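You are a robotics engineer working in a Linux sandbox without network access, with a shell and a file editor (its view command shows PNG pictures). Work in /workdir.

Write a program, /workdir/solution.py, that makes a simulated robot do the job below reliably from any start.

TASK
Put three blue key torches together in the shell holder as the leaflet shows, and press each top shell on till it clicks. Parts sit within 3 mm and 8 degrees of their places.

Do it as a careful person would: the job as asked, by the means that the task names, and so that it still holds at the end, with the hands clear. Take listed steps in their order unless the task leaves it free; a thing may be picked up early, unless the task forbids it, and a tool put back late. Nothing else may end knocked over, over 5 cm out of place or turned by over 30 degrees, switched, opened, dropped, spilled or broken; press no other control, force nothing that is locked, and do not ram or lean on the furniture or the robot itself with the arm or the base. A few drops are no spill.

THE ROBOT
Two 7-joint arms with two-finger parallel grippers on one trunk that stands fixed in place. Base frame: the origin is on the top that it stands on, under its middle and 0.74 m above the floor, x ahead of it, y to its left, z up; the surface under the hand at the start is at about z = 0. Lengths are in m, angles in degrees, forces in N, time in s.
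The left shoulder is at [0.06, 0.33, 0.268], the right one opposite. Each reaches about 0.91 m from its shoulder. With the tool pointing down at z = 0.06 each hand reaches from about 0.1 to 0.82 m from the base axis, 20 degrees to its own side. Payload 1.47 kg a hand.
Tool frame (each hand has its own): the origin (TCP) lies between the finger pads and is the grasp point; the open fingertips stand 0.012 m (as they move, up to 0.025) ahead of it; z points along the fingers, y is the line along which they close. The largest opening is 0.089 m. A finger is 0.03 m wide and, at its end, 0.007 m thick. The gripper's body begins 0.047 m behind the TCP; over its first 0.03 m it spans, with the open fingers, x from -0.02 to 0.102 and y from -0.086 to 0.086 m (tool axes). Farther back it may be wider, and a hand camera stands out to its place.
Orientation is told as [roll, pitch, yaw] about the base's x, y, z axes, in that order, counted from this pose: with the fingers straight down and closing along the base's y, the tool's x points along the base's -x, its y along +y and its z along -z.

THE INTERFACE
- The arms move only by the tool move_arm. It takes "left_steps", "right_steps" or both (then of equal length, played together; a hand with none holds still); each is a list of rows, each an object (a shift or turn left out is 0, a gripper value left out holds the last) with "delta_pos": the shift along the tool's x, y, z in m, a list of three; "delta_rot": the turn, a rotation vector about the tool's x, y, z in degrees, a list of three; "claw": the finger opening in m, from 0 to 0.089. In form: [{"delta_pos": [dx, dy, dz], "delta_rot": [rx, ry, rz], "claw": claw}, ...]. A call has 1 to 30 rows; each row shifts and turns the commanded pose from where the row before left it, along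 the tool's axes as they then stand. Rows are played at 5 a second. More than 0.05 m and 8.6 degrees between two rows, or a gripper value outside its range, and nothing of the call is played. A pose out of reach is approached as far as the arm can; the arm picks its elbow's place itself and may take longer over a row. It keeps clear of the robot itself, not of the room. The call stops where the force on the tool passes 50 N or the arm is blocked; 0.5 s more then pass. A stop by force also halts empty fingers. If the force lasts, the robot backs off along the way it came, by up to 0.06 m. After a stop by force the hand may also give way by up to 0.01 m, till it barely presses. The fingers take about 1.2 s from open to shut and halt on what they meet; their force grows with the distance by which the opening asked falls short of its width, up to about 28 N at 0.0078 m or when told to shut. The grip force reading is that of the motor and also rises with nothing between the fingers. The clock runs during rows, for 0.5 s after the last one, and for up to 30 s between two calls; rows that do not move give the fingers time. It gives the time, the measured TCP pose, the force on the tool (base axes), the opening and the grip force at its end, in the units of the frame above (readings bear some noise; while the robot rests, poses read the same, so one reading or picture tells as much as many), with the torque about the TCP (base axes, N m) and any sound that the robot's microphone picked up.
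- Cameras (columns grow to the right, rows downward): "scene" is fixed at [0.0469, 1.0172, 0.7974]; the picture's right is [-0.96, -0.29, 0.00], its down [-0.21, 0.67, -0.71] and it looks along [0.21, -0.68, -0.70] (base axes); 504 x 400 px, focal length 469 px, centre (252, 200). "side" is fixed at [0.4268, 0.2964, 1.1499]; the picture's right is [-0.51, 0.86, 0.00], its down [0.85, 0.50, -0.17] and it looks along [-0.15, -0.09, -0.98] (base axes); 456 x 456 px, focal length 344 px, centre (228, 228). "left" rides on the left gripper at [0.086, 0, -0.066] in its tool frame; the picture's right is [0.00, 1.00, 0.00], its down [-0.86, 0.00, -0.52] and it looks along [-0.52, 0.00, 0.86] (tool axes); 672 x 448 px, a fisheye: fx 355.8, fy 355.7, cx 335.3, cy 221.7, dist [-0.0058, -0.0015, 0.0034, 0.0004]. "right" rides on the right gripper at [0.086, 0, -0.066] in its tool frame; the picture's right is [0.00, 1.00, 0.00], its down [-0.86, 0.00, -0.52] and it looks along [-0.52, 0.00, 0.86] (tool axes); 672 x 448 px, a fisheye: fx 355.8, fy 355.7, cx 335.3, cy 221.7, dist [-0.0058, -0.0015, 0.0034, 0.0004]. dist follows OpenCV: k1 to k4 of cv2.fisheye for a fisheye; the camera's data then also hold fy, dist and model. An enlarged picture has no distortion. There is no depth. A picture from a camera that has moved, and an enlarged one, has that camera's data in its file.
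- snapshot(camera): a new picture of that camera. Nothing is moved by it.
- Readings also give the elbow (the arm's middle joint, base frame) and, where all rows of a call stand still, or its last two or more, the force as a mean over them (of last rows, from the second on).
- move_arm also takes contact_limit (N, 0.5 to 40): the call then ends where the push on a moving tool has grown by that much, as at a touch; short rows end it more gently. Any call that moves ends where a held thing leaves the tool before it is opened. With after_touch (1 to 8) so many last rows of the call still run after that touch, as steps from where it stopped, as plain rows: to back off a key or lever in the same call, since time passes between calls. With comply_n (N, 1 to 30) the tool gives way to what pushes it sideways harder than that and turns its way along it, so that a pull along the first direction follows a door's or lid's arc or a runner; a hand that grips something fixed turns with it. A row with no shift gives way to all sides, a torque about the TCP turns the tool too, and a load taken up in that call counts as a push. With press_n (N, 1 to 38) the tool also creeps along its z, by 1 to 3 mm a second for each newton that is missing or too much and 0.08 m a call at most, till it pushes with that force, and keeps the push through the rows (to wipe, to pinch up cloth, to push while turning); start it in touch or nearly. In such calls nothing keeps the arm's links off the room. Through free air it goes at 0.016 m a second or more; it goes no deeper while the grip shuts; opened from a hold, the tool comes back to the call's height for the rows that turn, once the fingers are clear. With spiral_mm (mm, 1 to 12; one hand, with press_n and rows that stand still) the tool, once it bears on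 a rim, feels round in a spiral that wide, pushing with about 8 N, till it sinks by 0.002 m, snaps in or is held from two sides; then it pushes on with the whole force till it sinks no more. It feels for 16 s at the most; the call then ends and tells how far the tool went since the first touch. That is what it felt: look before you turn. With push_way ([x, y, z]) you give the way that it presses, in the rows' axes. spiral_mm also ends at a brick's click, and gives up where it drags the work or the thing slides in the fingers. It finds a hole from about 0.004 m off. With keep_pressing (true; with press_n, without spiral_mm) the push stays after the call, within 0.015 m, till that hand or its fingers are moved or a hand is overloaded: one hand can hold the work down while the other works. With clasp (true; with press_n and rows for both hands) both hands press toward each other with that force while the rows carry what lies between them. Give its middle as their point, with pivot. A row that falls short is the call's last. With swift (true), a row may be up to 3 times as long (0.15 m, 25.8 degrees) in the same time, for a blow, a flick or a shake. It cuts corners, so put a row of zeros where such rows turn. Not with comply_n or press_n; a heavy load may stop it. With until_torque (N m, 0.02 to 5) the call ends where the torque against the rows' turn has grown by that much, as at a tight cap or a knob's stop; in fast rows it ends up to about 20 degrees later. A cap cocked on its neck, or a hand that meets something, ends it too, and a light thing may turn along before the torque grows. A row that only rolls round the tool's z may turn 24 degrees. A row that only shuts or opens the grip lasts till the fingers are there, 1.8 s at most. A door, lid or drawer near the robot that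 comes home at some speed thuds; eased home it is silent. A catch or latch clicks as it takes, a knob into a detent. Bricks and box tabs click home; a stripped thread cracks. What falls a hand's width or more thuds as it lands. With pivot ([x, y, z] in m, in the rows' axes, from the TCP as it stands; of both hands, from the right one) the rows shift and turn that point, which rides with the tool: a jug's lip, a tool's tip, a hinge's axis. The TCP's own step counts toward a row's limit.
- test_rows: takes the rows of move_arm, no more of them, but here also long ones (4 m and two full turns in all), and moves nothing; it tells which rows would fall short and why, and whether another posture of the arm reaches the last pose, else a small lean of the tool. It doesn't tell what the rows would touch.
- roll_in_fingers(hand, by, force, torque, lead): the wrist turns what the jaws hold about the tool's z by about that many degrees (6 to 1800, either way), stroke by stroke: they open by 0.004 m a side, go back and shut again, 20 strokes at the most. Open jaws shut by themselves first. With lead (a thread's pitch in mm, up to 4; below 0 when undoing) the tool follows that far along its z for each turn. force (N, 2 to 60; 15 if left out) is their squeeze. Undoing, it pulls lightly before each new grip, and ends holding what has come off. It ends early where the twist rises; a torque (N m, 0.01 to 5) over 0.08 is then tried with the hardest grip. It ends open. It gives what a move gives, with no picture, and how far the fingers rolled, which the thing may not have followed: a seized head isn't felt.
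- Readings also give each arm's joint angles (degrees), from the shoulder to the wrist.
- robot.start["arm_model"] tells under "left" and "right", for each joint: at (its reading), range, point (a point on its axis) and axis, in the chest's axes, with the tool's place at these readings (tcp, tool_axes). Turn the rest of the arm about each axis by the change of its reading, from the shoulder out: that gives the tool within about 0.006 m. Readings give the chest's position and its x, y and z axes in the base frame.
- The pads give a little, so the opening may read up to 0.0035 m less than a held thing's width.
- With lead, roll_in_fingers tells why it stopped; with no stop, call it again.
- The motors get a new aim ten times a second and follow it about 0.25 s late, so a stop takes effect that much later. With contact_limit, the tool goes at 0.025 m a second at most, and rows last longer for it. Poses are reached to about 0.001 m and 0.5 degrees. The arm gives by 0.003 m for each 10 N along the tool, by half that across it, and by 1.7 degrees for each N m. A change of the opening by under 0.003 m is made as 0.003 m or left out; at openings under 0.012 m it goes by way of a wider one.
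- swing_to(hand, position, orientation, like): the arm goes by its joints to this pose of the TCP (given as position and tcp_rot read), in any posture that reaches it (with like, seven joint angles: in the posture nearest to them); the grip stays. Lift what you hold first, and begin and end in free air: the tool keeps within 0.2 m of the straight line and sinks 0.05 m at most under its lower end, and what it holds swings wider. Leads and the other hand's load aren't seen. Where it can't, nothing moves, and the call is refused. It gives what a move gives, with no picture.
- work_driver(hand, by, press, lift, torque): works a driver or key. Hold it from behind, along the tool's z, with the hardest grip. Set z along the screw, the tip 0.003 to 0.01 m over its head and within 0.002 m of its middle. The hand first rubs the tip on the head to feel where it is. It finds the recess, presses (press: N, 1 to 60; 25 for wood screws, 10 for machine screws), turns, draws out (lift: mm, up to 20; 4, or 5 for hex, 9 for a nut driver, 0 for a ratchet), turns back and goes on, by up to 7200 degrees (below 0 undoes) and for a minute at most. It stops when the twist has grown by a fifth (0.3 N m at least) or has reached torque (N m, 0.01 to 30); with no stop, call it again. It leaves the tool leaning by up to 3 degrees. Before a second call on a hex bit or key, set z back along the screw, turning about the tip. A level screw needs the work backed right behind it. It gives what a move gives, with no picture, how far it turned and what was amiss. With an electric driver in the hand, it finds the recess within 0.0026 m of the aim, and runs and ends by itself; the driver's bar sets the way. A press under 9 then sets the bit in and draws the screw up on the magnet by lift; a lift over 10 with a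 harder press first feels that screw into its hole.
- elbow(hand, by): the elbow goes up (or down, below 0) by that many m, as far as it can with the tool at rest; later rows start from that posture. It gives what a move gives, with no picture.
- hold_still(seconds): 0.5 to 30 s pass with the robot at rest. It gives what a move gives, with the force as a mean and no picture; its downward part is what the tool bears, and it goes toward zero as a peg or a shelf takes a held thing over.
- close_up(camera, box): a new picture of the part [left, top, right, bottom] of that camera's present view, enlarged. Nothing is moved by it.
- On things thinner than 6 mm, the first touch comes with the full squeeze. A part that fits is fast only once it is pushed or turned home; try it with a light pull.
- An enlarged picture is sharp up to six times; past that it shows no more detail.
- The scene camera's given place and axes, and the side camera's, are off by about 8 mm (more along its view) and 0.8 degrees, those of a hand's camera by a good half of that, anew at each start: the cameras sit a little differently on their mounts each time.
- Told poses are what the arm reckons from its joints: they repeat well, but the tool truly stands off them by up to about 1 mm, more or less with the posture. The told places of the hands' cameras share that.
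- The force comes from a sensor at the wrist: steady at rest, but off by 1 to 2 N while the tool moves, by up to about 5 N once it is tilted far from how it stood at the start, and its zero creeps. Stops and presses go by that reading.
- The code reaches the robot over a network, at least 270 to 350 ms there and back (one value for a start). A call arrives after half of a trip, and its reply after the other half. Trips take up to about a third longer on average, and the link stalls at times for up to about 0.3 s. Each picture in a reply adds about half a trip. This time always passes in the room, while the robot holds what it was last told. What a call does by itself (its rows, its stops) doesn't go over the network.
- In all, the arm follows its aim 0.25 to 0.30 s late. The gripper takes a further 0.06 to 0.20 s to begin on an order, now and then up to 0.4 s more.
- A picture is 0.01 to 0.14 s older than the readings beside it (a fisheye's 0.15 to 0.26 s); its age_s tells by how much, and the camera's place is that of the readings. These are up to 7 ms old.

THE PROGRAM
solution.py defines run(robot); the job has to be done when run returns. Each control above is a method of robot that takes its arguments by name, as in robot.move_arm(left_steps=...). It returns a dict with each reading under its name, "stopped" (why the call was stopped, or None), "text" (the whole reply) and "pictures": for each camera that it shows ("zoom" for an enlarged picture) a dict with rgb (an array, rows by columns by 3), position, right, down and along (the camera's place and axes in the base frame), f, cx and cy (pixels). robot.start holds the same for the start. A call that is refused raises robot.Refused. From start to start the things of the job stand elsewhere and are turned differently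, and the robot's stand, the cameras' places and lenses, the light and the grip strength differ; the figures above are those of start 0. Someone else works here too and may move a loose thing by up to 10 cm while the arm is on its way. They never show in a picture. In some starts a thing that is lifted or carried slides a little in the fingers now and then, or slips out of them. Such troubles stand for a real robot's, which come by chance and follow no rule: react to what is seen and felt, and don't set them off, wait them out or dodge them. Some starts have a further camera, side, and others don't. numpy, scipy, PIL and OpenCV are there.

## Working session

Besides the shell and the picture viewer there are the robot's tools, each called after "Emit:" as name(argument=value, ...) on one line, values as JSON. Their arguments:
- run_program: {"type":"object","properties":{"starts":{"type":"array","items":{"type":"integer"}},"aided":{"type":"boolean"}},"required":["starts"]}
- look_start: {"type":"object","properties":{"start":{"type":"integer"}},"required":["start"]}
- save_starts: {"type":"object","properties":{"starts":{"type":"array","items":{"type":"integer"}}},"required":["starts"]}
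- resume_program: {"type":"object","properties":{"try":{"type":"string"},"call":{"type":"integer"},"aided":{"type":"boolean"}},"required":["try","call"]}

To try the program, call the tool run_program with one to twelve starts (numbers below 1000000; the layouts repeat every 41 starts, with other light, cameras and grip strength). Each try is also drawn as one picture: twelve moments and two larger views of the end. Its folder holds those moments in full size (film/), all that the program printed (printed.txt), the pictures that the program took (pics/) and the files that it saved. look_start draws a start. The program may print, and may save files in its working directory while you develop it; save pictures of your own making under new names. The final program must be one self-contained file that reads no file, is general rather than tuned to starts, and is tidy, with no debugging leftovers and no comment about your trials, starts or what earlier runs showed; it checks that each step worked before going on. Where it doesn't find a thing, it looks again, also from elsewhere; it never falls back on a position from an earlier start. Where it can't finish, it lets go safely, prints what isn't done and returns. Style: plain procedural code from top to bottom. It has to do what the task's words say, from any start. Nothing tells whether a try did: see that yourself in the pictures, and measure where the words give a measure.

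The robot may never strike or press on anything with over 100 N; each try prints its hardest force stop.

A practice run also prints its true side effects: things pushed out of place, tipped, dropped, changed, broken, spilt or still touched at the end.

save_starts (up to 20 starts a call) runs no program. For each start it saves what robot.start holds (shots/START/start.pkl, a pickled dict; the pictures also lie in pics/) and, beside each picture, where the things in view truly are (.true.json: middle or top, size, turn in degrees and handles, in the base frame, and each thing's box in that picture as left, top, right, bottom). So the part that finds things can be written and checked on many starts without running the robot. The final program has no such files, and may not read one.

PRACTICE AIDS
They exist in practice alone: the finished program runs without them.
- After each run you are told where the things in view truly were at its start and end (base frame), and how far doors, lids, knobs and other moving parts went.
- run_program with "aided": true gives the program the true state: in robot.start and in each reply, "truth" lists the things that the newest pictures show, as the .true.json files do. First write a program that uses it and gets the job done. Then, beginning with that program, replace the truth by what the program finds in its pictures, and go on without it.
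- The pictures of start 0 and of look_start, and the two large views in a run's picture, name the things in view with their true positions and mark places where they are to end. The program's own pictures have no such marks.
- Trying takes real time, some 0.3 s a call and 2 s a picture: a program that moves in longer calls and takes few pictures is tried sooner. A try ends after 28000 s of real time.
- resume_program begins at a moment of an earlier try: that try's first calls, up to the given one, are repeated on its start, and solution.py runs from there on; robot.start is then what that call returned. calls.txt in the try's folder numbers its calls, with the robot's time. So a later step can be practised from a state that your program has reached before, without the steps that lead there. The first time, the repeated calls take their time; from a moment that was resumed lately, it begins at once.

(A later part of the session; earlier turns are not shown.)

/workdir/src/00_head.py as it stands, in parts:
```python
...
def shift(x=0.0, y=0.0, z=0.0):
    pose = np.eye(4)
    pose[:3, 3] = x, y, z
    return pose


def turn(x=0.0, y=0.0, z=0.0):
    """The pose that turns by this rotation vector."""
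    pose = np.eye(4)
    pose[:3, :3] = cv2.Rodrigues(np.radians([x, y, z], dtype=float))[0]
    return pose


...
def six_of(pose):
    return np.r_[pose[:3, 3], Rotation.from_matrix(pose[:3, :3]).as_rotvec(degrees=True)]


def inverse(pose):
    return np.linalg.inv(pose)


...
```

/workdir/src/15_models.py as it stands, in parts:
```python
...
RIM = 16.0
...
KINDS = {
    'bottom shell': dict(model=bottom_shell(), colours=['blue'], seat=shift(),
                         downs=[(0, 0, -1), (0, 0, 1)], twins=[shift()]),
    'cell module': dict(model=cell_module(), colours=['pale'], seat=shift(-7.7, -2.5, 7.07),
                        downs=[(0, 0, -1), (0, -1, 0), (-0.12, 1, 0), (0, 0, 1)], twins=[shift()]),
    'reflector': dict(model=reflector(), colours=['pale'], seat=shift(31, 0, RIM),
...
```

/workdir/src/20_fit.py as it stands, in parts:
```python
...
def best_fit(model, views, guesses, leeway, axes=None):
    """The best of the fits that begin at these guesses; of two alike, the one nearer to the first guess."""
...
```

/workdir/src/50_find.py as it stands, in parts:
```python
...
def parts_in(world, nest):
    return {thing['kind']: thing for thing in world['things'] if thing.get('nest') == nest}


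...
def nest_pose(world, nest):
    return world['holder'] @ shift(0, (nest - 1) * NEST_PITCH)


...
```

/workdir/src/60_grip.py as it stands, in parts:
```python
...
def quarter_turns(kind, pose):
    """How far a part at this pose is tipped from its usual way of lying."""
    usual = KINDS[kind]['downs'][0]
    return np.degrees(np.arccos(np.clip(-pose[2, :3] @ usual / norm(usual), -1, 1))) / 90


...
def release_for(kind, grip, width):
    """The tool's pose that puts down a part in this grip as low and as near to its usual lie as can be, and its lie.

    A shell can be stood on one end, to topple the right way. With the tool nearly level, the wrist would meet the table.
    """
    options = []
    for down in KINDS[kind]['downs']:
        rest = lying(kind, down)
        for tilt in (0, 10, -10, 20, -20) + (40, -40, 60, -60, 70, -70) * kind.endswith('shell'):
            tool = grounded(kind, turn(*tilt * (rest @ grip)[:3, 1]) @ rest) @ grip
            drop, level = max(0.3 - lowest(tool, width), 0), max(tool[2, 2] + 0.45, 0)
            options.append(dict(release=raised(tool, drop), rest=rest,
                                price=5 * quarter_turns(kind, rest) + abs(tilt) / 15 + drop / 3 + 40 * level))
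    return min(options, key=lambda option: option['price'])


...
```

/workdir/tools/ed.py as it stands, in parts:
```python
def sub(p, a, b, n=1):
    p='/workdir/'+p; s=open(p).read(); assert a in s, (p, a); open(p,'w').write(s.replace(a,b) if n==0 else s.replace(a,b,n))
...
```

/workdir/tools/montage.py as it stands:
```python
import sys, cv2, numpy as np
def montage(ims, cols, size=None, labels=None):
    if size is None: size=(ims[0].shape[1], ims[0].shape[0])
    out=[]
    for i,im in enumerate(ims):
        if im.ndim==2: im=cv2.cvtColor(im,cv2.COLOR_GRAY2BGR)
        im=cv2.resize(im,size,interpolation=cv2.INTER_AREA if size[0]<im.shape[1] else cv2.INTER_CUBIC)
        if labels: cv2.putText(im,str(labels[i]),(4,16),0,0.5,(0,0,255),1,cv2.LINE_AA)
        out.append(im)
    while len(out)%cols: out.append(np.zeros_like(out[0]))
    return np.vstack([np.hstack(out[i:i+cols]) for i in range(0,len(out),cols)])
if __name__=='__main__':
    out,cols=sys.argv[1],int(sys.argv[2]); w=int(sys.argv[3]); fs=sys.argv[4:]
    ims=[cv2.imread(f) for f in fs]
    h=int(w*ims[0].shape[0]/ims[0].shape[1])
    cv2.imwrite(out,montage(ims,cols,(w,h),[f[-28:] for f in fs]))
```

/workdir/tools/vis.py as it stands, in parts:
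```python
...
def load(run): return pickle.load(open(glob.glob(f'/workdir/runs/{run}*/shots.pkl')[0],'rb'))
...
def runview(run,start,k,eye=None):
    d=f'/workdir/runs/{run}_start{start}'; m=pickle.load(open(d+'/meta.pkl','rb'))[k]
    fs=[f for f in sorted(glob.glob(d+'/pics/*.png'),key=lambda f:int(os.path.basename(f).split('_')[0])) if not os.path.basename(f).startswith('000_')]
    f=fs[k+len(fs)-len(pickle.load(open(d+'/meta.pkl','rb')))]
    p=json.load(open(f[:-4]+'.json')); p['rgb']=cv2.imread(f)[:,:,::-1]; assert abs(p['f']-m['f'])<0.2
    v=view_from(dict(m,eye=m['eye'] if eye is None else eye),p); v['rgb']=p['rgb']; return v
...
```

```bash
cd /workdir; cat src/45_room.py; cat dev/log.py; cat tools/drops.sh tools/odd.sh tools/ed.py tools/see.py tools/vis.py
```

```text
# ------------------------------------------------------------------ where a hand can go

HIGH = 330.0
CARRY = 48.0
# The places of the arms' feet and of the camera's post, and their radii at some heights.
POSTS = [((60, 330), (15, 45, 330, 400), (58, 69, 71, 0)), ((60, -330), (15, 45, 330, 400), (58, 69, 71, 0)),
         ((0, 0), (25, 35, 105, 115), (48, 30, 30, 10))]
# The least and the greatest radius of the wrist, and the least height, on one way round after another.
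DETOURS = [(250, 400, 0), (250, 330, 0), (250, 260, 0), (340, 340, 0), (250, 330, 200), (340, 340, 200),
           (250, 330, HIGH), (400, 400, HIGH)]


@lru_cache
def hand_points(gap):
    """Points that outline the fingers, the gripper's body and the camera, in the tool's frame."""
    tip, half, knuckle = tip_ahead(gap), gap / 2, 53 + 0.4 * gap
    finger = np.vstack([grid((-15.5, 15.5), (half, half + 7), (tip - 38, tip)),
                        grid((-9, 9), (half + 14, half + 14), (tip - 38, tip - 9)),
                        grid((-18, 18), (half + 28, half + 28), (tip - 42, tip - 42)),
                        grid((-18, 18), (knuckle, knuckle), (tip - 85, tip - 55))])
    wrist = [wire(circle(48, 12), z)[0] for z in (-80, -150, -220, -290)]
    return np.vstack([finger, finger * [1, -1, 1], grid((75, 110), (-22, 22), (-58, -58)),
                      grid((112, 112), (-22, 22), (-100, -100)), grid((-56, -56), (-20, 20), (-78, -78))] + wrist)


def room_left(world, points):
    """How far these points keep from the leaflet, the arms' feet, the camera's post and its bracket."""
    x, y, z = np.moveaxis(points, -1, 0)
    gaps = [norm(points[..., :2] - place) - np.interp(z, heights, radii) for place, heights, radii in POSTS]
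    gaps.append(np.max([np.abs(x) - 73, np.abs(y) - 26, np.abs(z - 99) - 8], 0))
    if world['leaflet'] is not None:
        x, y, z = np.moveaxis(apply(inverse(world['leaflet']), points), -1, 0)
        gaps.append(np.max([0.5 * z - 0.866 * x, np.abs(y) - 212, z - 265, x - 190], 0))
    return np.min(gaps, 0).min(-1)


def from_post(pose):
    """The level step to this pose from the nearest foot or post."""
    return min((pose[:2, 3] - place for place, _, _ in POSTS), key=norm)


def in_reach(arm, pose, margin=0.0):
    """Whether the arm's links and its last joint allow this pose."""
    wrist = apply(pose, WRIST) - arm['shoulder']
    along = wrist @ pose[:3, 2]
    across = norm(wrist - along * pose[:3, 2])
    radius, bearing, _, twist, *_ = polar(arm, pose)
    aside = np.degrees(np.arcsin(abs(cross2(wrist, pose[:3, 2])) / radius))
    return (135 + margin < np.hypot(along, across - 76) < 634 - margin
            and radius > (184 + margin if wrist[2] < 130 else 120)
            and norm(wrist[:2] + 2 * arm['shoulder'][:2] * [0, 1]) > 200 + margin
            and abs(twist - 180) < 170 - margin - max(aside - 10, 0)
            and norm(wrist[:2] + arm['shoulder'][:2]) > 70
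            and (-92 if radius > 280 else -125) < bearing * arm['side'] < 135)


def side_limited(arm, bearing, inward, outward):
    return arm['side'] * np.clip(arm['side'] * bearing, inward, outward)


def route(world, arm, goal, height, gap):
    """Poses by which the hand gets to the goal, all of it above this height, round the leaflet or over it."""
    points = np.vstack([hand_points(gap), arm['load']])
    height += max(pose[2, 3] - apply(pose, points)[:, 2].min() for pose in (arm['pose'], goal))
    ends = [at_height(pose, max(pose[2, 3], height)) for pose in (arm['pose'], goal)]
    a, b = (polar(arm, pose) for pose in ends)
    least = min(8, *(room_left(world, apply(pose, points)) - 2 for pose in ends))
    ways = [[]]
    for near, far, level in DETOURS:
        ways.append([unpolar(arm, np.clip(p[0], near, far), side_limited(arm, p[1], -75, 135), max(p[2], level), *p[3:])
                     for p in (a, b)])
    ways.append([at_height(pose, HIGH) for pose in ends])
    for way in ways:
        goals = [ends[0]] + way + [ends[1]]
        if all(room_left(world, apply(pose, points)) > least for pose in path(arm, goals[1:], 20, ends[0])):
            break
    return [pose for pose, last in zip(goals + [goal], [arm['pose']] + goals) if sum(gap_between(pose, last)) > 0.01]


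def withdraw(world, arm):
    """Draw the hand in, and then bring it upright, high over the table. Returns whether it is up there."""
    away = from_post(arm['pose'])
    if norm(away) < 135:
        move(arm, [shift(*25 * away / norm(away), 2) @ arm['pose']], 10)
    for _ in range(3):
        radius, bearing, height, twist, *lean = polar(arm, arm['pose'])
        for goal in (unpolar(arm, min(radius, 420), bearing, height, twist, *lean),
                     unpolar(arm, 330, side_limited(arm, bearing, -55, 110), HIGH, twist)):
            move(arm, route(world, arm, goal, CARRY, arm['gap']))
        if arm['pose'][2, 3] > HIGH - 30:
            return True
        # A wrist at the end of its range is freed by rolling back.
        roll = float(np.copysign(8, arm['side'] * arm['joints'][6]))
        trace('  ROLL BACK', arm['joints'], polar(arm, arm['pose']))
        room = room_left(world, apply(arm['pose'] @ turn(z=4 * roll), hand_points(arm['gap'])))
        if abs(arm['joints'][6]) > 165 and room > 3:
            play(arm, [{'delta_rot': [0, 0, roll]}] * 4)
            arm['aim'] = arm['pose']
    return False


def unwind(world, arm, goal):
    """The elbow drifts aside as the arm moves. Bring it upright, with the hand high and turned as for the goal."""
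    _, bearing, _, wanted, *_ = polar(arm, goal)
    side, bearing = arm['side'], side_limited(arm, bearing, -55, 110)
    for twist in (wanted, 180, 60, 300) * withdraw(world, arm):
        pose = unpolar(arm, 330, bearing, HIGH, twist)
        try:
            note(arm, arm['robot'].swing_to(hand=arm['hand'], position=(pose[:3, 3] / 1000).tolist(),
                                            orientation=[0.0, 0.0, float(yaw_of(pose @ DOWN))],
                                            like=np.r_[-side * bearing, -29, 0, 127, 0, 82, side * (twist - 180)].tolist()))
        except arm['robot'].Refused as refusal:
            trace('  SWING REFUSED', refusal)
            continue
        arm['aim'] = arm['pose']
        return


def make_way(world, arm):
    for other in world['arms']:
        if other is not arm and not other['parked']:
            park(world, other)


def travel(world, arm, goal, claw=None, step=40.0):
    """Take the hand to the goal, after the other one has made way. Returns whether it got there."""
    make_way(world, arm)
    arm['parked'] = False
    gap = max(arm['gap'], claw or 0)
    if (abs(arm['joints'][2]) > 75 or abs(arm['joints'][4]) > 100) and not len(arm['load']):
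        trace('  unwind first', arm['hand'], arm['joints'], polar(arm, arm['pose']))
        unwind(world, arm, goal)
    stopped = move(arm, route(world, arm, goal, CARRY, gap) or [goal], step, claw)
    aside = abs(arm['joints'][2]) > (55 if in_reach(arm, at_height(goal, goal[2, 3] - 50), 15) else 25)
    if stopped == FELL_SHORT or (aside and not len(arm['load'])):
        trace('  unwind', arm['hand'], stopped, arm['joints'], polar(arm, goal))
        unwind(world, arm, goal)
        stopped = move(arm, route(world, arm, goal, CARRY, gap) or [goal], step, claw)
    if stopped:
        trace('  FELL SHORT', arm['hand'], polar(arm, goal), arm['joints'], gap_between(arm['pose'], goal), stopped)
    return not stopped


def park(world, arm):
    """Take the hand out of the other one's way."""
    goal = unpolar(arm, 330, 80 * arm['side'], HIGH, 180)
    withdraw(world, arm)
    if move(arm, route(world, arm, goal, CARRY, arm['gap'])):
        trace('  PARK FELL SHORT', arm['joints'])
        unwind(world, arm, goal)
        move(arm, route(world, arm, goal, CARRY, arm['gap']))
    arm['parked'] = True


def drawn_back(pose, height):
    """A tool pose this much higher. A tool that leans far rises a little and then goes back along its fingers.

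    Beside a foot, whose margin bulges upward, it backs away more flatly at first.
    """
    if height < 5 or pose[2, 2] < -0.93:
        return raised(pose, height)
    flatter = min(height - 5, 9) * (norm(from_post(pose)) < 135)
    return at_height(pose @ shift(z=(height - 5 + flatter) / min(pose[2, 2], -0.5)), pose[2, 3] + height)


def clear_above(arm, pose, gap):
    """This pose, drawn back till the hand and its load are over all that lies on the table."""
    return drawn_back(pose, CARRY + 1 - apply(pose, np.vstack([hand_points(gap), arm['load']]))[:, 2].min())


def aimed(arm, target, distance, yaw, pitch):
    """The tool's pose from which the camera looks straight at the target."""
    pose = hand_pose(0, 0, 0, yaw, pitch)
    return shift(*target - apply(pose @ arm['eye'], [0, 0, distance])) @ pose


def lookout(world, arm, target, distance, twist, pitch):
    """A pose, as near to this one as the arm and the room allow, from which the camera sees the target."""
    bearing = polar(arm, shift(*target) @ DOWN)[1]
    for pull in (0, 40, -40, 80, -80, 120, -120, 160, -160, 200, -200, 240, 280, 320, 360):
        for farther in (0, 60, 120):
            aim = target - apply(turn(z=bearing), [pull, 0, 0])
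            pose = aimed(arm, aim, distance + farther + 0.6 * abs(pull), bearing + twist, pitch)
            points = apply(pose, hand_points(WIDEST))
            if in_reach(arm, pose, 10) and room_left(world, points) > 15 and points[:, 2].min() > CARRY:
                return pose
    return arm['pose']


def clearance(points, tool, width, gap):
    """How far the points keep from a hand that comes in along its fingers and shuts them from the gap to the width."""
    x, y, z = apply(inverse(tool), points).T
    y, back = np.abs(y), tip_ahead(width) - z
    blocks = [(np.abs(x) - 15.5, y - gap / 2 - 7, width / 2 - y, -back),
              (np.abs(x) - 9, y - gap / 2 - 14, width / 2 - y, 9 - back),
              (np.abs(x) - 18, y - gap / 2 - 28, 42 - back), (np.abs(x) - 18, y - 0.4 * gap - 53, 55 - back),
              (np.abs(x - 28) - 84, y - 22, z + 58)]
    return min(np.max(sides, 0).min(initial=np.inf) for sides in blocks)

import pickle, time, base64
np.set_printoptions(suppress=True, linewidth=200, precision=2)
LOG = open('log.txt', 'w')
SHOTS = []
CALLS = [0]
BEGUN = time.time()
LIMIT = [3600]
TRUTH = [None]
def trace(*a):
    LOG.write(' '.join(str(round(float(x), 2)) if isinstance(x, (float, np.floating)) else str(x).replace('np.float64', '') for x in a) + '\n'); LOG.flush()
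log = trace
_view_from = view_from
def view_from(arm, picture):
    view = _view_from(arm, picture)
    SHOTS.append(dict(hand=arm['hand'], pose=arm['pose'], eye=arm['eye'], gap=arm['gap'], f=picture['f'], position=np.array(picture['position']), truth=TRUTH[0]))
    pickle.dump(SHOTS, open('meta.pkl', 'wb'))
    LOG.write('[%d] ' % (len(SHOTS) - 1))
    return view
class Counted:
    def __init__(self, robot): self.robot = robot; self.start = robot.start; self.Refused = robot.Refused
    def __getattr__(self, name):
        def call(**k):
            CALLS[0] += 1
            if time.time() - BEGUN > LIMIT[0]: raise TimeoutError
            reply = getattr(self.robot, name)(**k)
            if isinstance(reply, dict) and reply.get('truth'): TRUTH[0] = reply['truth']
            return reply
        return call
def save_world(world, name=None):
    strip = lambda a: {k: v for k, v in a.items() if k != 'robot'}
    pickle.dump(dict(world, arms=[strip(a) for a in world['arms']]), open(name or 'world_%d.pkl' % CALLS[0], 'wb'))
    if not name: trace('=== saved at call', CALLS[0], 'cpu', time.process_time())
def resumed(robot):
    CALLS[0] = RESUME_CALL
    world = pickle.loads(base64.b64decode(RESUME_WORLD))
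    robot = Counted(robot)
    for arm in world['arms']: arm['robot'] = robot
    return world

_note = note
def note(arm, reply):
    stopped = _note(arm, reply)
    extra = [l[:150] for l in arm['text'].split('\n') if any(w in l for w in ('reach', 'short', 'clear', 'blocked', 'spiral', 'felt', 'sank'))]
    if VERBOSE[0] and (stopped or extra) and not (stopped and 'as much as was asked' in stopped and not extra): trace('      >>', stopped, extra)
    return stopped
VERBOSE = [True]
#!/bin/bash
# drops.sh RUNDIR [from,to] : short story of a run
sed -n "${2:-1,9999}p" /workdir/runs/$1/log.txt | grep -n -E "DROP|TRUE|^[a-z ]+ to [0-9]|NO WAY|FAILED|MISPL|GIVING|hunt|found|saved|STUCK|NO CLICK|ASKEW|blocked" | sed 's/  */ /g; s/\[ /[/g; s/=== saved at call/@/; s/ cpu.*//' | cut -c1-${3:-140} | awk '/@/{printf " %s\n",$0; next}{printf "%s%s", (NR>1?"\n":""), $0}' | grep -v '^$'
#!/bin/bash
# odd.sh run_prefix : unusual lines of each log
for d in /workdir/runs/$1_start*; do echo "== $(basename $d) $(cat $d/printed.txt | head -5 | cut -c1-200 | tr '\n' ' ')"; grep -n "STUCK\|FAILED\|LOST\|BAD\|MISPL\|NO WAY\|GIVING\|SHORT\|SEARCH\|hunt\|REFUSED\|ASKEW\|NO CLICK\|ROLL\|SPIRAL\|blocked" $d/log.txt | sed 's/  */ /g; s/\[ /[/g' | cut -c1-150 | head -${2:-14}; done
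def sub(p, a, b, n=1):
    p='/workdir/'+p; s=open(p).read(); assert a in s, (p, a); open(p,'w').write(s.replace(a,b) if n==0 else s.replace(a,b,n))
def between(p, a, b, new):
    p='/workdir/'+p; s=open(p).read(); i=s.index(a); j=s.index(b,i+1) if b else len(s); open(p,'w').write(s[:i]+new+s[j:])
exec(open('/workdir/tools/vis.py').read())
run,s=sys.argv[1],int(sys.argv[2]); ks=[int(k) for k in sys.argv[3:]]
ims=[np.ascontiguousarray(runview(run,s,k)['rgb'][:,:,::-1]) for k in ks]
tile(ims,min(len(ks),3),400,labels=[str(k) for k in ks])
for k in ks: print(k,six_of(runview(run,s,k)['tool']@DOWN).round(0))
import sys,glob,pickle
sys.path.insert(0,'/workdir/tools')
from montage import montage
for f in sorted(glob.glob('/workdir/src/[0-8]*.py')): exec(compile(open(f).read(),f,'exec'))
def load(run): return pickle.load(open(glob.glob(f'/workdir/runs/{run}*/shots.pkl')[0],'rb'))
def oldview(s):
    he=np.load(f"/workdir/tools/he0_{s['hand']}.npy")[:6]
    A=np.stack([s['right'],s['down'],s['along']],1); U,_,V=np.linalg.svd(A); T=np.eye(4); T[:3,:3]=U@V; T[:3,3]=np.array(s['position'])*1000
    img=cv2.GaussianBlur(s['rgb'].astype(np.float32),(0,0),1.0)
    return dict(f=s['f'],centre=np.array([s['cx'],s['cy']])-0.5,told=T,pose=T@pose_from(he),image=img,rgb=s['rgb'],faint=2.5,screens=np.zeros((0,3,3)))
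def draw(view,items,scale=1.0,crop=True,flip=True):
    im=cv2.resize(np.ascontiguousarray(view['rgb'][:,:,::-1]),None,fx=scale,fy=scale,interpolation=cv2.INTER_CUBIC); allp=[]
    for k,(model,T) in enumerate(items):
        pts,n=edge_samples(model,T,view,2000)
        uv=(pixels(view,apply(T,pts))+0.5)*scale-0.5; allp.append(uv)
        for u in uv: cv2.circle(im,(int(u[0]*16),int(u[1]*16)),10,[(0,0,255),(0,255,255),(255,0,255)][k%3],-1,cv2.LINE_AA,4)
    allp=np.vstack(allp)
    if crop and len(allp):
        lo=np.maximum(allp.min(0)-15,0).astype(int); hi=(allp.max(0)+15).astype(int); im=im[lo[1]:hi[1],lo[0]:hi[0]]
    return np.ascontiguousarray(im[::-1,::-1]) if flip else im
def tile(ims,cols,w,h=None,labels=None,out='/workdir/v/m.png'):
    h=h or w; o=[]
    for im in ims:
        k=min(w/im.shape[1],h/im.shape[0]); r=cv2.resize(im,(max(1,int(im.shape[1]*k)),max(1,int(im.shape[0]*k))),interpolation=cv2.INTER_AREA if k<1 else cv2.INTER_CUBIC)
        z=np.zeros((h,w,3),np.uint8); z[:r.shape[0],:r.shape[1]]=r; o.append(z)
    cv2.imwrite(out,montage(o,cols,(w,h),labels))
def shapefit(build,p0,psig,views,T0,spreads=(1.2,0.7,0.4,-1,0.3,0.2,0.15,0.12),count=2500,vsig=(0.5,0.5,0.4,0.1,0.1,0.15),gsig=(2,2,.3,.3,.3,2)):
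    """fit shape parameters together with one common and one per-view pose"""
    p0=np.array(p0,float); p=p0.copy(); g=np.zeros(6); x=np.zeros((len(views),6)); nv=len(views)
    free=False
    for spread in spreads:
        if spread<0: free=True; continue
        m=build(p); dm=[build(p+d)['points'] for d in 0.01*np.eye(len(p))]
        J=[];PL=[];SU=[]
        for i,v in enumerate(views):
            pl=lambda g,xi: inverse(v['pose'])@T0@pose_from(g)@pose_from(xi)
            T=pl(g,x[i]); pts,n=edge_samples(m,T,v,count)
            a,b=m['points'][m['edges'][:,0]],m['points'][m['edges'][:,1]]; ab=b-a
            ks=[];ts=[]
            for q in pts:
                t=np.clip(((q-a)*ab).sum(1)/((ab*ab).sum(1)+1e-12),0,1); k=norm(a+ab*t[:,None]-q).argmin(); ks.append(k); ts.append(t[k])
            ks=np.array(ks); ts=np.array(ts)[:,None]; at=lambda P:P[m['edges'][ks,0]]*(1-ts)+P[m['edges'][ks,1]]*ts
            seen=apply(T,pts); grain=np.median(seen[:,2])/v['f']; sp=pixels(v,seen)
            off=lambda T,P:((pixels(v,apply(T,P))-sp)*n).sum(1)*grain
            places,sure=edge_offers(v,sp,n,int(2.5*spread/grain)+2)
            j=np.zeros((len(pts),len(p)+6+6*nv))
            for k in range(len(p)): j[:,k]=off(T,at(dm[k]))/0.01
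            for k,d in enumerate(0.01*np.eye(6)): j[:,len(p)+k]=off(pl(g+d,x[i]),pts)/0.01; j[:,len(p)+6+6*i+k]=off(pl(g,x[i]+d),pts)/0.01
            J.append(j);PL.append(places*grain);SU.append(sure)
        J=np.vstack(J);PL=np.vstack(PL);SU=np.vstack(SU)
        z0=np.r_[p-p0,g,x.ravel()]; z=z0.copy(); lee=np.r_[(psig if free else 1e-4)*np.ones(len(p)),gsig,np.tile(vsig,nv)]
        for width in np.geomspace(spread,max(0.45*spread,0.08),10):
            mi=PL-(J@(z-z0))[:,None]; vo=SU*np.exp(-.5*(mi/width)**2); found=vo.max(1).mean(); vo/=vo.sum(1,keepdims=True)+0.25
            tr=0.3/(0.03+0.5*width)**2
            z+=np.linalg.solve(tr*(J.T*vo.sum(1))@J+np.diag(1/lee**2),tr*J.T@(vo*mi).sum(1)-z/lee**2)
        p=p0+z[:len(p)]; g=z[len(p):len(p)+6]; x=z[len(p)+6:].reshape(nv,6)
    print('found',round(found,3),'g',np.round(g,2)); print(np.round(x,2))
    return p,[inverse(v['pose'])@T0@pose_from(g)@pose_from(x[i]) for i,v in enumerate(views)]
np.set_printoptions(suppress=True,linewidth=160)
def rect(view,T,F,ext,res=0.04,grid=2):
    """picture of the plane z=0 of frame F (in the model's frame); T is the model in the camera's frame"""
    us=np.arange(ext[0],ext[1],res); vs=np.arange(ext[3],ext[2],-res); U,W=np.meshgrid(us,vs)
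    uv=pixels(view,apply(T@F,np.stack([U,W,0*U],-1))).astype(np.float32)
    im=cv2.remap(np.ascontiguousarray(view['rgb'][:,:,::-1]),uv,None,cv2.INTER_CUBIC); o=im.copy()
    for u in range(int(np.ceil(ext[0]/grid))*grid,int(ext[1])+1,grid):
        x=int(round((u-ext[0])/res)); cv2.line(o,(x,0),(x,len(vs)),(0,255,255),1); cv2.putText(im,str(u),(x+2,12),0,0.45,(0,0,255),1,cv2.LINE_AA)
    for v in range(int(np.ceil(ext[2]/grid))*grid,int(ext[3])+1,grid):
        y=int(round((ext[3]-v)/res)); cv2.line(o,(0,y),(len(us),y),(0,255,255),1); cv2.putText(im,str(v),(2,y-2),0,0.45,(0,0,255),1,cv2.LINE_AA)
    return cv2.addWeighted(im,0.8,o,0.2,0)
import json,os,re
def picview(f,gap=88.9):
    p=json.load(open(f[:-4]+'.json')); p['rgb']=cv2.imread(f)[:,:,::-1]
    M=shift(86.3,0,-65.9)@turn(-24.4,-24.4,87.6)
    v=view_from(dict(pose=camera_pose(p)@inverse(M),eye=M,gap=gap),p); v['rgb']=p['rgb']; return v
def runpics(run,start,pat='*'): return sorted(glob.glob(f'/workdir/runs/{run}_start{start}/pics/{pat}.png'))
def truth(n):
    d={}
    for f in glob.glob(f'/workdir/shots/{n}/pics/*.true.json'):
        j=json.load(open(f))
        for t in (j if isinstance(j,list) else j.get('things',j)): d[(t['name'],tuple(t['centre']))]=t
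    return list(d.values())
def trace(*a): print(*a)
np.set_printoptions(precision=2)
def runview(run,start,k,eye=None):
    d=f'/workdir/runs/{run}_start{start}'; m=pickle.load(open(d+'/meta.pkl','rb'))[k]
    fs=[f for f in sorted(glob.glob(d+'/pics/*.png'),key=lambda f:int(os.path.basename(f).split('_')[0])) if not os.path.basename(f).startswith('000_')]
    f=fs[k+len(fs)-len(pickle.load(open(d+'/meta.pkl','rb')))]
    p=json.load(open(f[:-4]+'.json')); p['rgb']=cv2.imread(f)[:,:,::-1]; assert abs(p['f']-m['f'])<0.2
    v=view_from(dict(m,eye=m['eye'] if eye is None else eye),p); v['rgb']=p['rgb']; return v
def runworld(run,start): return pickle.load(open(f'/workdir/runs/{run}_start{start}/world.pkl','rb'))
def save_hunt(*a): pass
```

```bash
cd /workdir; python - <<'E'
exec(open('tools/ed.py').read())
sub('src/60_grip.py',"price=5 * quarter_turns(kind, rest)","price=8 * quarter_turns(kind, rest)")
E
tools/drops.sh 067_start88 1,140 150; python tools/see.py 067 88 62 64 68 71
```

```text
24: found cell module [344.16 348.21 -0.41 0.16 0.13 96.95] 96.95 0.81
26: found button [495.51 419.5 -0.27 0.03 -0.51 -144.63] -144.63 0.63
28: found bottom shell [241.46 225.87 1.16 -0.05 0.34 43.47] 43.47 0.67
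30: found button [242.88 401.62 -0.44 0.46 0.71 93.09] 93.09 0.7
32: found reflector [234.24 109.18 10.45 8.76 -12. 71.83] 72.2 0.77
34: found bottom shell [600.11 451.41 0.5 0.08 -0.23 -4.14] -4.14 0.68
36: found button [148.66 199.64 -0.06 0.27 0.09 -160.78] -160.78 0.66
38: found cell module [136.42 405.18 -0.92 0.33 -0.08 -84.64] -84.64 0.77
40: found top shell [412.77 -56.88 -15.96 1.71 -0.19 -16.49] -16.49 0.75
42: found bottom shell [558.27 555.59 0.63 0.05 -0.14 -20.49] -20.49 0.71
44: found cell module [238.45 527.8 -0.46 -0.14 0.3 58.51] 58.51 0.86
46: found reflector [334.54 25.19 9.58 -9.65 -10.73 -83.64] -84.04 0.68
48: found swivel ring [269.4 -138.25 11.71 1.27 -0.15 0.15] 0.15 0.59
49: found swivel ring [269.09 -26.76 10.98 -1.61 0.24 0.81] 0.81 0.55
50: found swivel ring [269.25 -82.72 11.66 -2.34 0.34 1.2 ] 1.2 0.5
52: found reflector [157.43 85.67 10.4 -16.54 -6.11 -138.56] -139.38 0.65
54: found top shell [107.71 -23.99 -16.2 -0.55 -0.18 114.37] 114.37 0.77
56: found top shell [405.16 -261.79 -15.87 -0.13 0.2 116.61] 116.61 0.76 57:@ 83
58:bottom shell to 0 left price 0.0 
63: FORCED DROP bottom shell [458.1 292.8 78.9]
68: found bottom shell [435.35 330.64 0.68 0.5 -0.07 172.18] 172.18 0.72
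69: TRUE [([603.0, 453.0, 10.0], -4.0, 0), ([240.0, 229.0, 10.0], 43.0, 0), ([436.0, 327.0, 10.0], 172.0, 0)] 70:@ 99
72:bottom shell to 0 left price 1.0  87:@ 123
89:bottom shell to 1 right price 2.0  104:@ 148
105:bottom shell to 2 left price 3.5 relay
111: STOP FAILED
113: STOP FAILED 117:@ 177
118:bottom shell to 2 left price 0.0  120:@ 179
121:bottom shell to 2 left price 0.0  135:@ 199
136:cell module to 0 left price 0.0 
62 [ 383.   92.  101.    0.    0. -178.]
64 [ 198.  131.   79.   50.   34. -121.]
68 [410. 166.  85.   0.  -0.   0.]
71 [410. 166.  84.   0.   0.  -0.]
```

View /workdir/v/m.png

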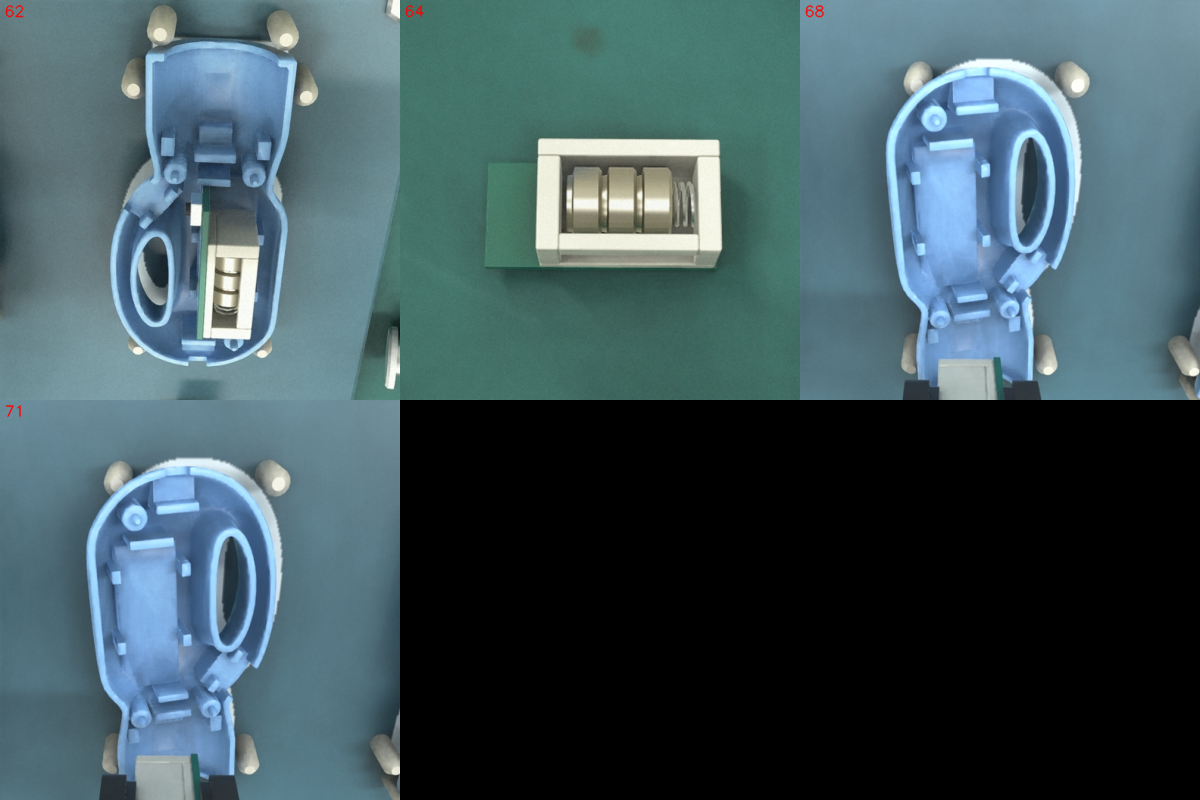

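```bash
cd /workdir; sed -n 136,260p runs/067_start88/log.txt | sed 's/  */ /g; s/\[ /[/g' | grep -v "lower\|asked" | cut -c1-170 | head -90; sed -n '/^def best_fit/,/^def /p' src/20_fit.py; sed -n '/^def refine/,/^def /p' src/20_fit.py; sed -n '/^def locate/,$p' src/20_fit.py
```

```text
cell module to 0 left price 0.0 
[55] look cell module left [345.17 347.7 -0.79 0.38 -0.11 96.55] moved [-0.64 -0.94 -0.38 -0.02 -0.29 -0.4 ] [0.86, 0.86, 0.52]
 gripped -0.53 14.1 [0.53 -0.26 -0.19] [0.09 -0.36 -0.63]
 FORCED DROP cell module [414.4 109.1 83.7]
 FELL SHORT left [427.24 -34.83 84.08 35.02 -0.01 0.02] [80.2, 6.2, -48.0, 138.5, 7.6, 37.7, -146.0] ((23.505324774365224), (7.5221827049361325)) dropped
 LOST cell module [420.28 111.98 48.65 0.33 0.31 7.25] 6.1 time: 460.3 head pan, tilt: [13.0, 61.9]
 opened 19.1 [0.36 -0.24 -0.34]
[56] [57] identify pale [422.05 221.96] [('cell', (0.42)), ('cell', (0.27)), ('cell', (0.18)), ('cell', (0.49)), ('cell', (0.37)), ('cell', (0.34)), ('cell', (0.79)), ('c
 found cell module [422.04 208.38 14.25 -90.01 1.63 -11.57] -8.42 0.79
 TRUE [([425.0, 217.0, 15.0], -9.0, 90), ([139.0, 406.0, 9.0], -85.0, 0), ([240.0, 529.0, 9.0], 58.0, 0)]
=== saved at call 214 cpu 71.32
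cell module to 0 left price 14.07 relay
[58] look cell module left [422.84 207.39 15.26 -90.84 2.22 -12.18] moved [1.04 -0.9 -0.86 -0.9 0.7 -0.07] [0.83, 0.83, 0.3]
 gripped -0.15 37.6 [0.27 -0.42 0.38] [-0.32 -0.3 0.35]
 laid cell module [234.91 187.46 13.11 -28.31 -105.36 100.83]
 opened 46.0 [0.41 -0.84 -0.16]
=== saved at call 230 cpu 72.57
cell module to 0 left price 0.0 
[59] look cell module left [239.47 528.53 -0.84 -0.18 0.31 58.37] moved [1.16 -0.48 -0.37 -0.03 0.03 -0.14] [0.88, 0.88, 0.57]
 gripped 0.54 14.1 [0.5 -0.67 -0.28] [-0.21 0.56 0.54]
[60] held [-0.07 0.45 0.49 0.15 0.68 0.57] 0.74 gap 14.1
 grip off 0 0.31 0.98
[61] nest 0 [-0.94 0.26 -0.25 0.05 0.24 0.15] 0.7
 left cell module -0.7 spare 0 nudge (0, 0)
 opened 19.1 [0.79 -0.66 -0.13]
[62] nest 0 [-0.2 0.45 0.06 0.01 0.19 -0.24] 0.69
 check cell module [-0.84 -0.25 -1.25 -0.47 -0.19 0.31] 0.76 
=== saved at call 250 cpu 75.33
cell module to 1 left price 4.84 relay
[63] look cell module left [233.06 191.83 7.38 -29.53 -107.12 99.52] moved [4.94 0.77 -2.28 -1.77 -0.32 -0.2 ] [0.76, 0.76, 0.41]
=== saved at call 254 cpu 76.08
cell module to 1 left price 5.12 relay
[64] look cell module left [232.85 191.74 7.39 -29.08 -107.02 100.22] moved [0.11 0. 0.2 0.45 -0.47 0.08] [0.62, 0.62, 0.43]
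 gripped 0.21 29.6 [0.67 -2. 2.73] [0.12 -0.46 0.91]
 laid cell module [230.33 177.29 3.08 -20.25 -0.06 0.17]
 opened 45.6 [0.75 -0.6 0.02]
=== saved at call 272 cpu 76.89
cell module to 1 right price 1.0 
[65] look cell module right [235.71 177.82 -1.21 0.3 -0.26 8.94] moved [5.8 -2.02 -1.21 0.3 -0.26 8.76] [0.84, 0.84, 0.27]
=== saved at call 277 cpu 77.37
cell module to 1 right price 0.0 
[66] look cell module right [235.45 178.37 -0.14 0.2 -0.22 8.99] moved [-0.16 0.58 1.06 -0.1 0.05 0.06] [0.81, 0.81, 0.26]
 gripped 0.01 14.1 [0.52 -0.36 0.45] [0.01 0.53 0.51]
[67] held [-0.17 0.59 0.07 -0.07 0.77 0.06] 0.8 gap 14.1
 grip off 0 0.1 0.74
[68] nest 1 [0.56 -2.79 -2.14 -0.55 0.11 2.32] 0.26
 GIVING UP THIS GRIP
 laid cell module [229.41 179.29 0.1 0.01 -0.17 0.25]
 opened 19.1 [0.38 -0.29 0.46]
=== saved at call 295 cpu 78.88
cell module to 1 right price 0.0 
[69] look cell module right [228.92 179.33 -0.05 0.15 -0.3 0.2 ] moved [-0.98 -0.49 -0.05 0.15 -0.31 0.02] [0.8, 0.8, 0.25]
 gripped 0.03 14.1 [0.38 -0.41 0.61] [-0.13 -0.26 0.03]
[70] held [-0.1 -0.26 -0.05 -0.06 0.85 -0.23] 0.8 gap 14.1
 grip off 0 -0.15 0.97
[71] nest 1 [0.42 -2.45 -2.05 -0.39 -0.14 2.36] 0.25
 GIVING UP THIS GRIP
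 laid cell module [230.11 179.92 -0.18 -0.01 0.24 0.08]
 opened 19.1 [0.3 -0.47 0.35]
=== saved at call 313 cpu 80.27
cell module to 1 right price 0.0 
[72] look cell module right [230.05 180.12 -0.23 0.14 -0.24 0.12] moved [0.15 0.3 -0.23 0.14 -0.24 -0.06] [0.8, 0.8, 0.5]
 gripped -0.1 14.1 [0.6 -0.18 0.33] [0.2 -0.37 0.1 ]
[73] held [0.12 -0.23 -0.11 -0.03 0.7 -0.23] 0.8 gap 14.1
 grip off 0 0.07 1.01
[74] nest 1 [0.15 -2.71 -2.39 -0.88 -0.44 2.51] 0.26
 GIVING UP THIS GRIP
 laid cell module [229.75 180.09 -0.31 -0.09 0.16 0.08]
 opened 19.1 [0.37 -0.28 0.23]
=== saved at call 331 cpu 81.64
cell module to 1 right price 0.0 
[75] look cell module right [229.64 179.92 -0.32 0.11 -0.31 -0.06] moved [-0.26 0.1 -0.32 0.11 -0.31 -0.24] [0.81, 0.81, 0.25]
 gripped 0.5 14.1 [0.15 -0.32 0.4 ] [0.36 0.29 0.5 ]
[76] held [-0.15 0.3 0.21 -0.27 0.75 -0.04] 0.78 gap 14.1
 grip off 0 0.36 0.8
[77] nest 1 [0.12 -2.31 -2.31 -0.74 -0.21 2.4 ] 0.24
 GIVING UP THIS GRIP
 laid cell module [230.28 180.25 0.04 -0.06 -0.05 0.5 ]
 opened 19.1 [-0.01 -0.23 0.29]
=== saved at call 349 cpu 83.02
cell module to 1 right price 0.0 
[78] look cell module right [230.4 180.32 -0.08 0.15 -0.32 0.43] moved [0.51 0.49 -0.08 0.15 -0.32 0.25] [0.81, 0.81, 0.45]
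 gripped 0.46 14.1 [0.2 -0.16 0.36] [-0.22 -0.03 -0.74]
[79] held [-0.04 -0.18 -0.18 -0.4 0.87 -0.55] 0.8 gap 14.1
 grip off 0 -0.41 0.73
[80] nest 1 [0.17 -3.02 -2.01 -0.69 -0.24 2.37] 0.25
 GIVING UP THIS GRIP
def best_fit(model, views, guesses, leeway, axes=None):
    """The best of the fits that begin at these guesses; of two alike, the one nearer to the first guess."""
    def merit(result):
        return result[1] - 0.005 * sum(gap_between(guesses[0], result[0]))

    rough = [refine(model, views, guess, leeway, (1.5, 0.8, 0.4, 0.25), axes, 250) for guess in guesses]
    rough = sorted(rough, key=merit)[-3:]
    return max((refine(model, views, pose, leeway, (0.6, 0.3, 0.15), axes) for pose, _ in rough), key=merit)


def overhead(view, middle, half, grain):
def refine(model, views, pose, leeway, spreads=(1.0, 0.4, 0.15), axes=None, count=900):
    """The pose near this one that fits best, and the share of the edges found.

    leeway is along and about the axes, which are level and follow the model's x unless given.
    """
    frame = turn(z=yaw_of(pose)) if axes is None else axes.copy()
    frame[:3, 3] = apply(pose, middle_of(model))
    rest = inverse(frame) @ pose
    values, found = fit(model, views, lambda v, view: inverse(view['pose']) @ frame @ pose_from(v) @ rest,
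                        np.zeros(6), np.array(leeway, float), spreads, count)
    return frame @ pose_from(values) @ rest, found


def best_fit(model, views, guesses, leeway, axes=None):
def locate(model, view, guess, reach, swing, leeway, count=3):
    """Search, then fit: poses with the share of the edges found, the best first."""
    spreads = np.geomspace(0.4 + size_of(model) / 50, 0.2, 3)
    fits = [refine(model, [view], pose, leeway, spreads) for pose in search(model, view, guess, reach, swing, count)]
    return sorted(fits, key=lambda result: -result[1])
```

```bash
cd /workdir; cat > /tmp/t.py <<'E'
exec(open('/workdir/tools/vis.py').read())
w=pickle.load(open('runs/067_start88/world_277.pkl','rb'))
v=runview('067',88,68)
sh=parts_in(w,1)['bottom shell']; N=nest_pose(w,1)
print(six_of(inverse(N)@sh['pose']))
m=KINDS['bottom shell']['model']
for roll in (0,6,-6,12,-12):
  for y in (0,-2,2):
    g=N@shift(0,y,RIM)@turn(x=roll)@shift(z=-RIM)
    p,f=best_fit(m,[v],[g],(2,2,2,4,4,4)); print(roll,y,six_of(inverse(N)@p),round(f,2), six_of(inverse(N)@p@shift(z=RIM))[:3])
meta=pickle.load(open('runs/067_start88/meta.pkl','rb'))
for k in (55,57,68,71): print([(t['name'],t['centre'],t.get('yaw'),t.get('tilt')) for t in meta[k]['truth'] if 'bottom' in t['name']])
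print(six_of(N))
E
python /tmp/t.py
```

```text
[ 0.37  0.82 -0.58  0.1  -0.33 -0.23]
0 0 [ 0.17 -3.73 -1.4  -8.09  0.88  0.02] 0.21 [ 0.41 -1.48 14.44]
0 -2 [ -0.08  -5.75   1.25 -12.21   0.75   2.58] 0.6 [ 0.05 -2.36 16.88]
0 2 [ 0.07  1.93 -1.55  3.4   3.7  -2.02] 0.16 [ 1.08  0.97 14.39]
6 0 [-0.17  0.65 -2.63  9.79  1.81  1.37] 0.22 [ 0.37 -2.07 13.13]
6 -2 [ -0.09  -5.75   1.25 -12.21   0.78   2.59] 0.6 [ 0.05 -2.36 16.89]
6 2 [ 1.02  3.98 -3.58 12.19  1.69 -3.53] 0.18 [ 1.38  0.59 12.05]
-6 0 [  1.02  -5.88  -0.55 -13.86   1.35   1.39] 0.28 [ 1.35 -2.04 14.98]
-6 -2 [ -0.08  -5.75   1.24 -12.2    0.75   2.58] 0.6 [ 0.05 -2.36 16.88]
-6 2 [ 0.37  1.32 -1.67  2.89  3.53 -3.88] 0.16 [ 1.33  0.48 14.28]
12 0 [-0.17  1.62 -0.74 14.05  1.01  1.44] 0.2 [ 0.16 -2.26 14.77]
12 -2 [ -0.08  -5.75   1.24 -12.2    0.75   2.58] 0.6 [ 0.05 -2.36 16.88]
12 2 [ 0.81  4.35 -2.8  13.75  1.93 -3.38] 0.19 [ 1.24  0.53 12.73]
-12 0 [ -1.83  -6.64   3.97 -18.36   5.95   0.34] 0.24 [-0.21 -1.61 19.07]
-12 -2 [ -0.08  -5.75   1.25 -12.2    0.74   2.58] 0.6 [ 0.05 -2.36 16.88]
-12 2 [  2.21  -5.34  -4.13 -18.75   0.77  -3.15] 0.18 [ 2.56 -0.2  11.02]
[('bottom shell', [0.384, 0.094, 0.018], 0.0, 0), ('bottom shell', [0.385, 0.174, 0.018], 0.0, 0), ('bottom shell', [0.384, 0.253, 0.018], 0.0, 0)]
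[('bottom shell', [0.384, 0.094, 0.018], 0.0, 0), ('bottom shell', [0.385, 0.17, 0.018], 3.0, 12), ('bottom shell', [0.384, 0.253, 0.018], 0.0, 0)]
[('bottom shell', [0.384, 0.094, 0.018], 0.0, 0), ('bottom shell', [0.385, 0.17, 0.018], 3.0, 12), ('bottom shell', [0.384, 0.253, 0.018], 0.0, 0)]
[('bottom shell', [0.384, 0.094, 0.018], 0.0, 0), ('bottom shell', [0.385, 0.17, 0.018], 3.0, 12), ('bottom shell', [0.384, 0.253, 0.018], 0.0, 0)]
[384.02 170.16   8.65  -0.01   0.02   0.18]
```

```bash
cd /workdir; grep -n "saved at call 570" runs/067_start82/log.txt; awk '/FORCED DROP swivel/{f=1} f' runs/067_start82/log.txt | sed 's/  */ /g; s/\[ /[/g' | grep -v "asked\|opened" | cut -c1-170 | head -36; echo; for s in 82 85 88 91; do grep -n -A3 "found cell.* 0.6[0-4]*$" runs/067_start$s/log.txt | sed 's/  */ /g; s/\[ /[/g' | grep -v saved | cut -c1-200; done
```

```text
422:=== saved at call 570 cpu 160.8
 FORCED DROP swivel ring [376.5 192. 74. ]
 FELL SHORT left [344.34 -23.62 74.53 23.83 0.06 -0.21] [25.8, -6.9, -2.4, 153.7, -0.4, 33.2, -155.9] ((0.6139048583227849), (0.273387729611241)) dropped
 LOST swivel ring [384.41 191.75 52.93 -0.08 0.27 0.29] 20.3 time: 1119.6 st axes: [[1.0, 0.0, 0.0], [0.0, 1.0, 0.0], [0.0, 0.0, 1.0]]
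[111] [112] identify pale [330.79 119.58] [('cell', (0.24)), ('cell', (0.23)), ('cell', (0.23)), ('refl', (0.19)), ('refl', (0.16)), ('refl', (0.16)), ('swiv', (0.64)), (
 found swivel ring [333.12 113.18 2.95 -1.6 -5.84 -28.64] -28.66 0.64
 TRUE [([268.0, 71.0, 13.0], 0.0, 0), ([268.0, 15.0, 13.0], 0.0, 0), ([332.0, 112.0, 3.0], -29.0, 175)]
=== saved at call 527 cpu 143.11
swivel ring to 0 left price 0.0 
[113] look swivel ring left [268.95 15.03 13.26 -0.14 0.03 0.12] moved [-1.11 -0.55 1.89 -0.45 0.21 -0.51] [0.71, 0.71, 0.52]
 lower 5 [0.04 0.43 5.18] [-0.04 -0.13 0.02] [-0.3 0.4 0.4] 41.1
 lower 0 [-0.16 0.53 -0.62] [-0.04 -0.13 0.02] [-0.9 0.5 0.8] 41.1
 gripped -0.62 28.9 [-1.09 0.98 2.07] [0.34 0.03 0.88]
[114] held [-0.15 -0.02 -0.11 0.29 0. 0.01] 0.79 gap 28.9
 grip off 0 0.37 0.28
[115] nest 0 [-0.25 -1.98 0.08 -0.02 -0.22 1.12] 0.69
 lower 5.5 [0.23 0.65 6.08] [-0.27 0.05 -0.31] [-0.9 0.7 0.5] 28.9
 lower -3 [0.43 0.45 0.48] [-0.27 0.05 -0.21] [-0.9 0.7 0.6] 28.9
 left swivel ring 0.48 spare 0 nudge (0, 0)
[116] nest 0 [0.27 -1.86 0.43 -0.1 -0.19 1.05] 0.68
 check button [0.56 -0.1 -0.27 -0.4 0.37 -0.83] 0.58 
 check swivel ring [0.97 0.27 -0.9 -0.18 0.87 0.38] 0.62 
 check cell module [0.67 -0.09 -0.99 -0.18 -0.18 0.73] 0.84 
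 check reflector [0.78 0.22 -1.41 0.58 -0.17 -1.41] 0.69 
=== saved at call 547 cpu 151.08
swivel ring to 1 left price 0.0 
[117] look swivel ring left [268.68 71.79 12.22 0.2 0.3 0.23] moved [-0.95 0.05 0.61 0.02 0.57 -0.54] [0.78, 0.78, 0.59]
 lower 5 [-0.1 -0.39 5.08] [0.11 -0.3 0.13] [-0.8 0.9 0.6] 41.6
 lower 0 [0. -0.29 -0.02] [0.11 -0.3 0.13] [-0.6 0.6 0.4] 41.6
 gripped -0.02 28.9 [-0.83 0.62 0.69] [0. -0.09 -0.02]
[118] held [0.32 -0.18 0.52 0.18 -0.17 -0.3 ] 0.74 gap 28.9
 grip off 0 -0.46 0.5
[119] nest 1 [0.24 1. -0.03 -0.29 0.25 -1.3 ] 0.74
 lower 5.5 [0.31 -0.42 5.47] [0.33 0.11 -0.01] [-0.6 0.5 0.7] 28.9
 lower -3 [-0.19 0.58 -0.33] [0.33 0.11 -0.01] [-0.9 0.2 1.4] 28.9
 left swivel ring -0.33 spare 0 nudge (0, 0)
[120] nest 1 [0.42 0.7 0.17 0.02 0.21 -1.81] 0.71

236: found cell module [429.81 158.46 15.97 -74.9 67.01 -73.52] -89.99 0.61
237-cell module to 2 left price 12.06 relay
238- unwind left None [-75.4, -41.5, 97.6, 133.4, 53.5, 56.0, 76.5] [423.21 -24.8 74.32 294.67 -1.18 0. ]
239-[88] look cell module left [427.97 161.96 14.55 -69.72 69.41 -69.49] moved [-3.65 1.05 -1.82 0.89 0.03 6.13] [0.37, 0.34, 0.34]
--
243: found cell module [446.23 344.4 16.75 68.84 -69.57 -68.69] -89.91 0.6
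244- TRUE [([376.0, 268.0, 24.0], -1.0, 0), ([522.0, 189.0, 13.0], -178.0, 90), ([378.0, 187.0, 24.0], 0.0, 0)]
246-cell module to 2 left price 12.96 relay
```

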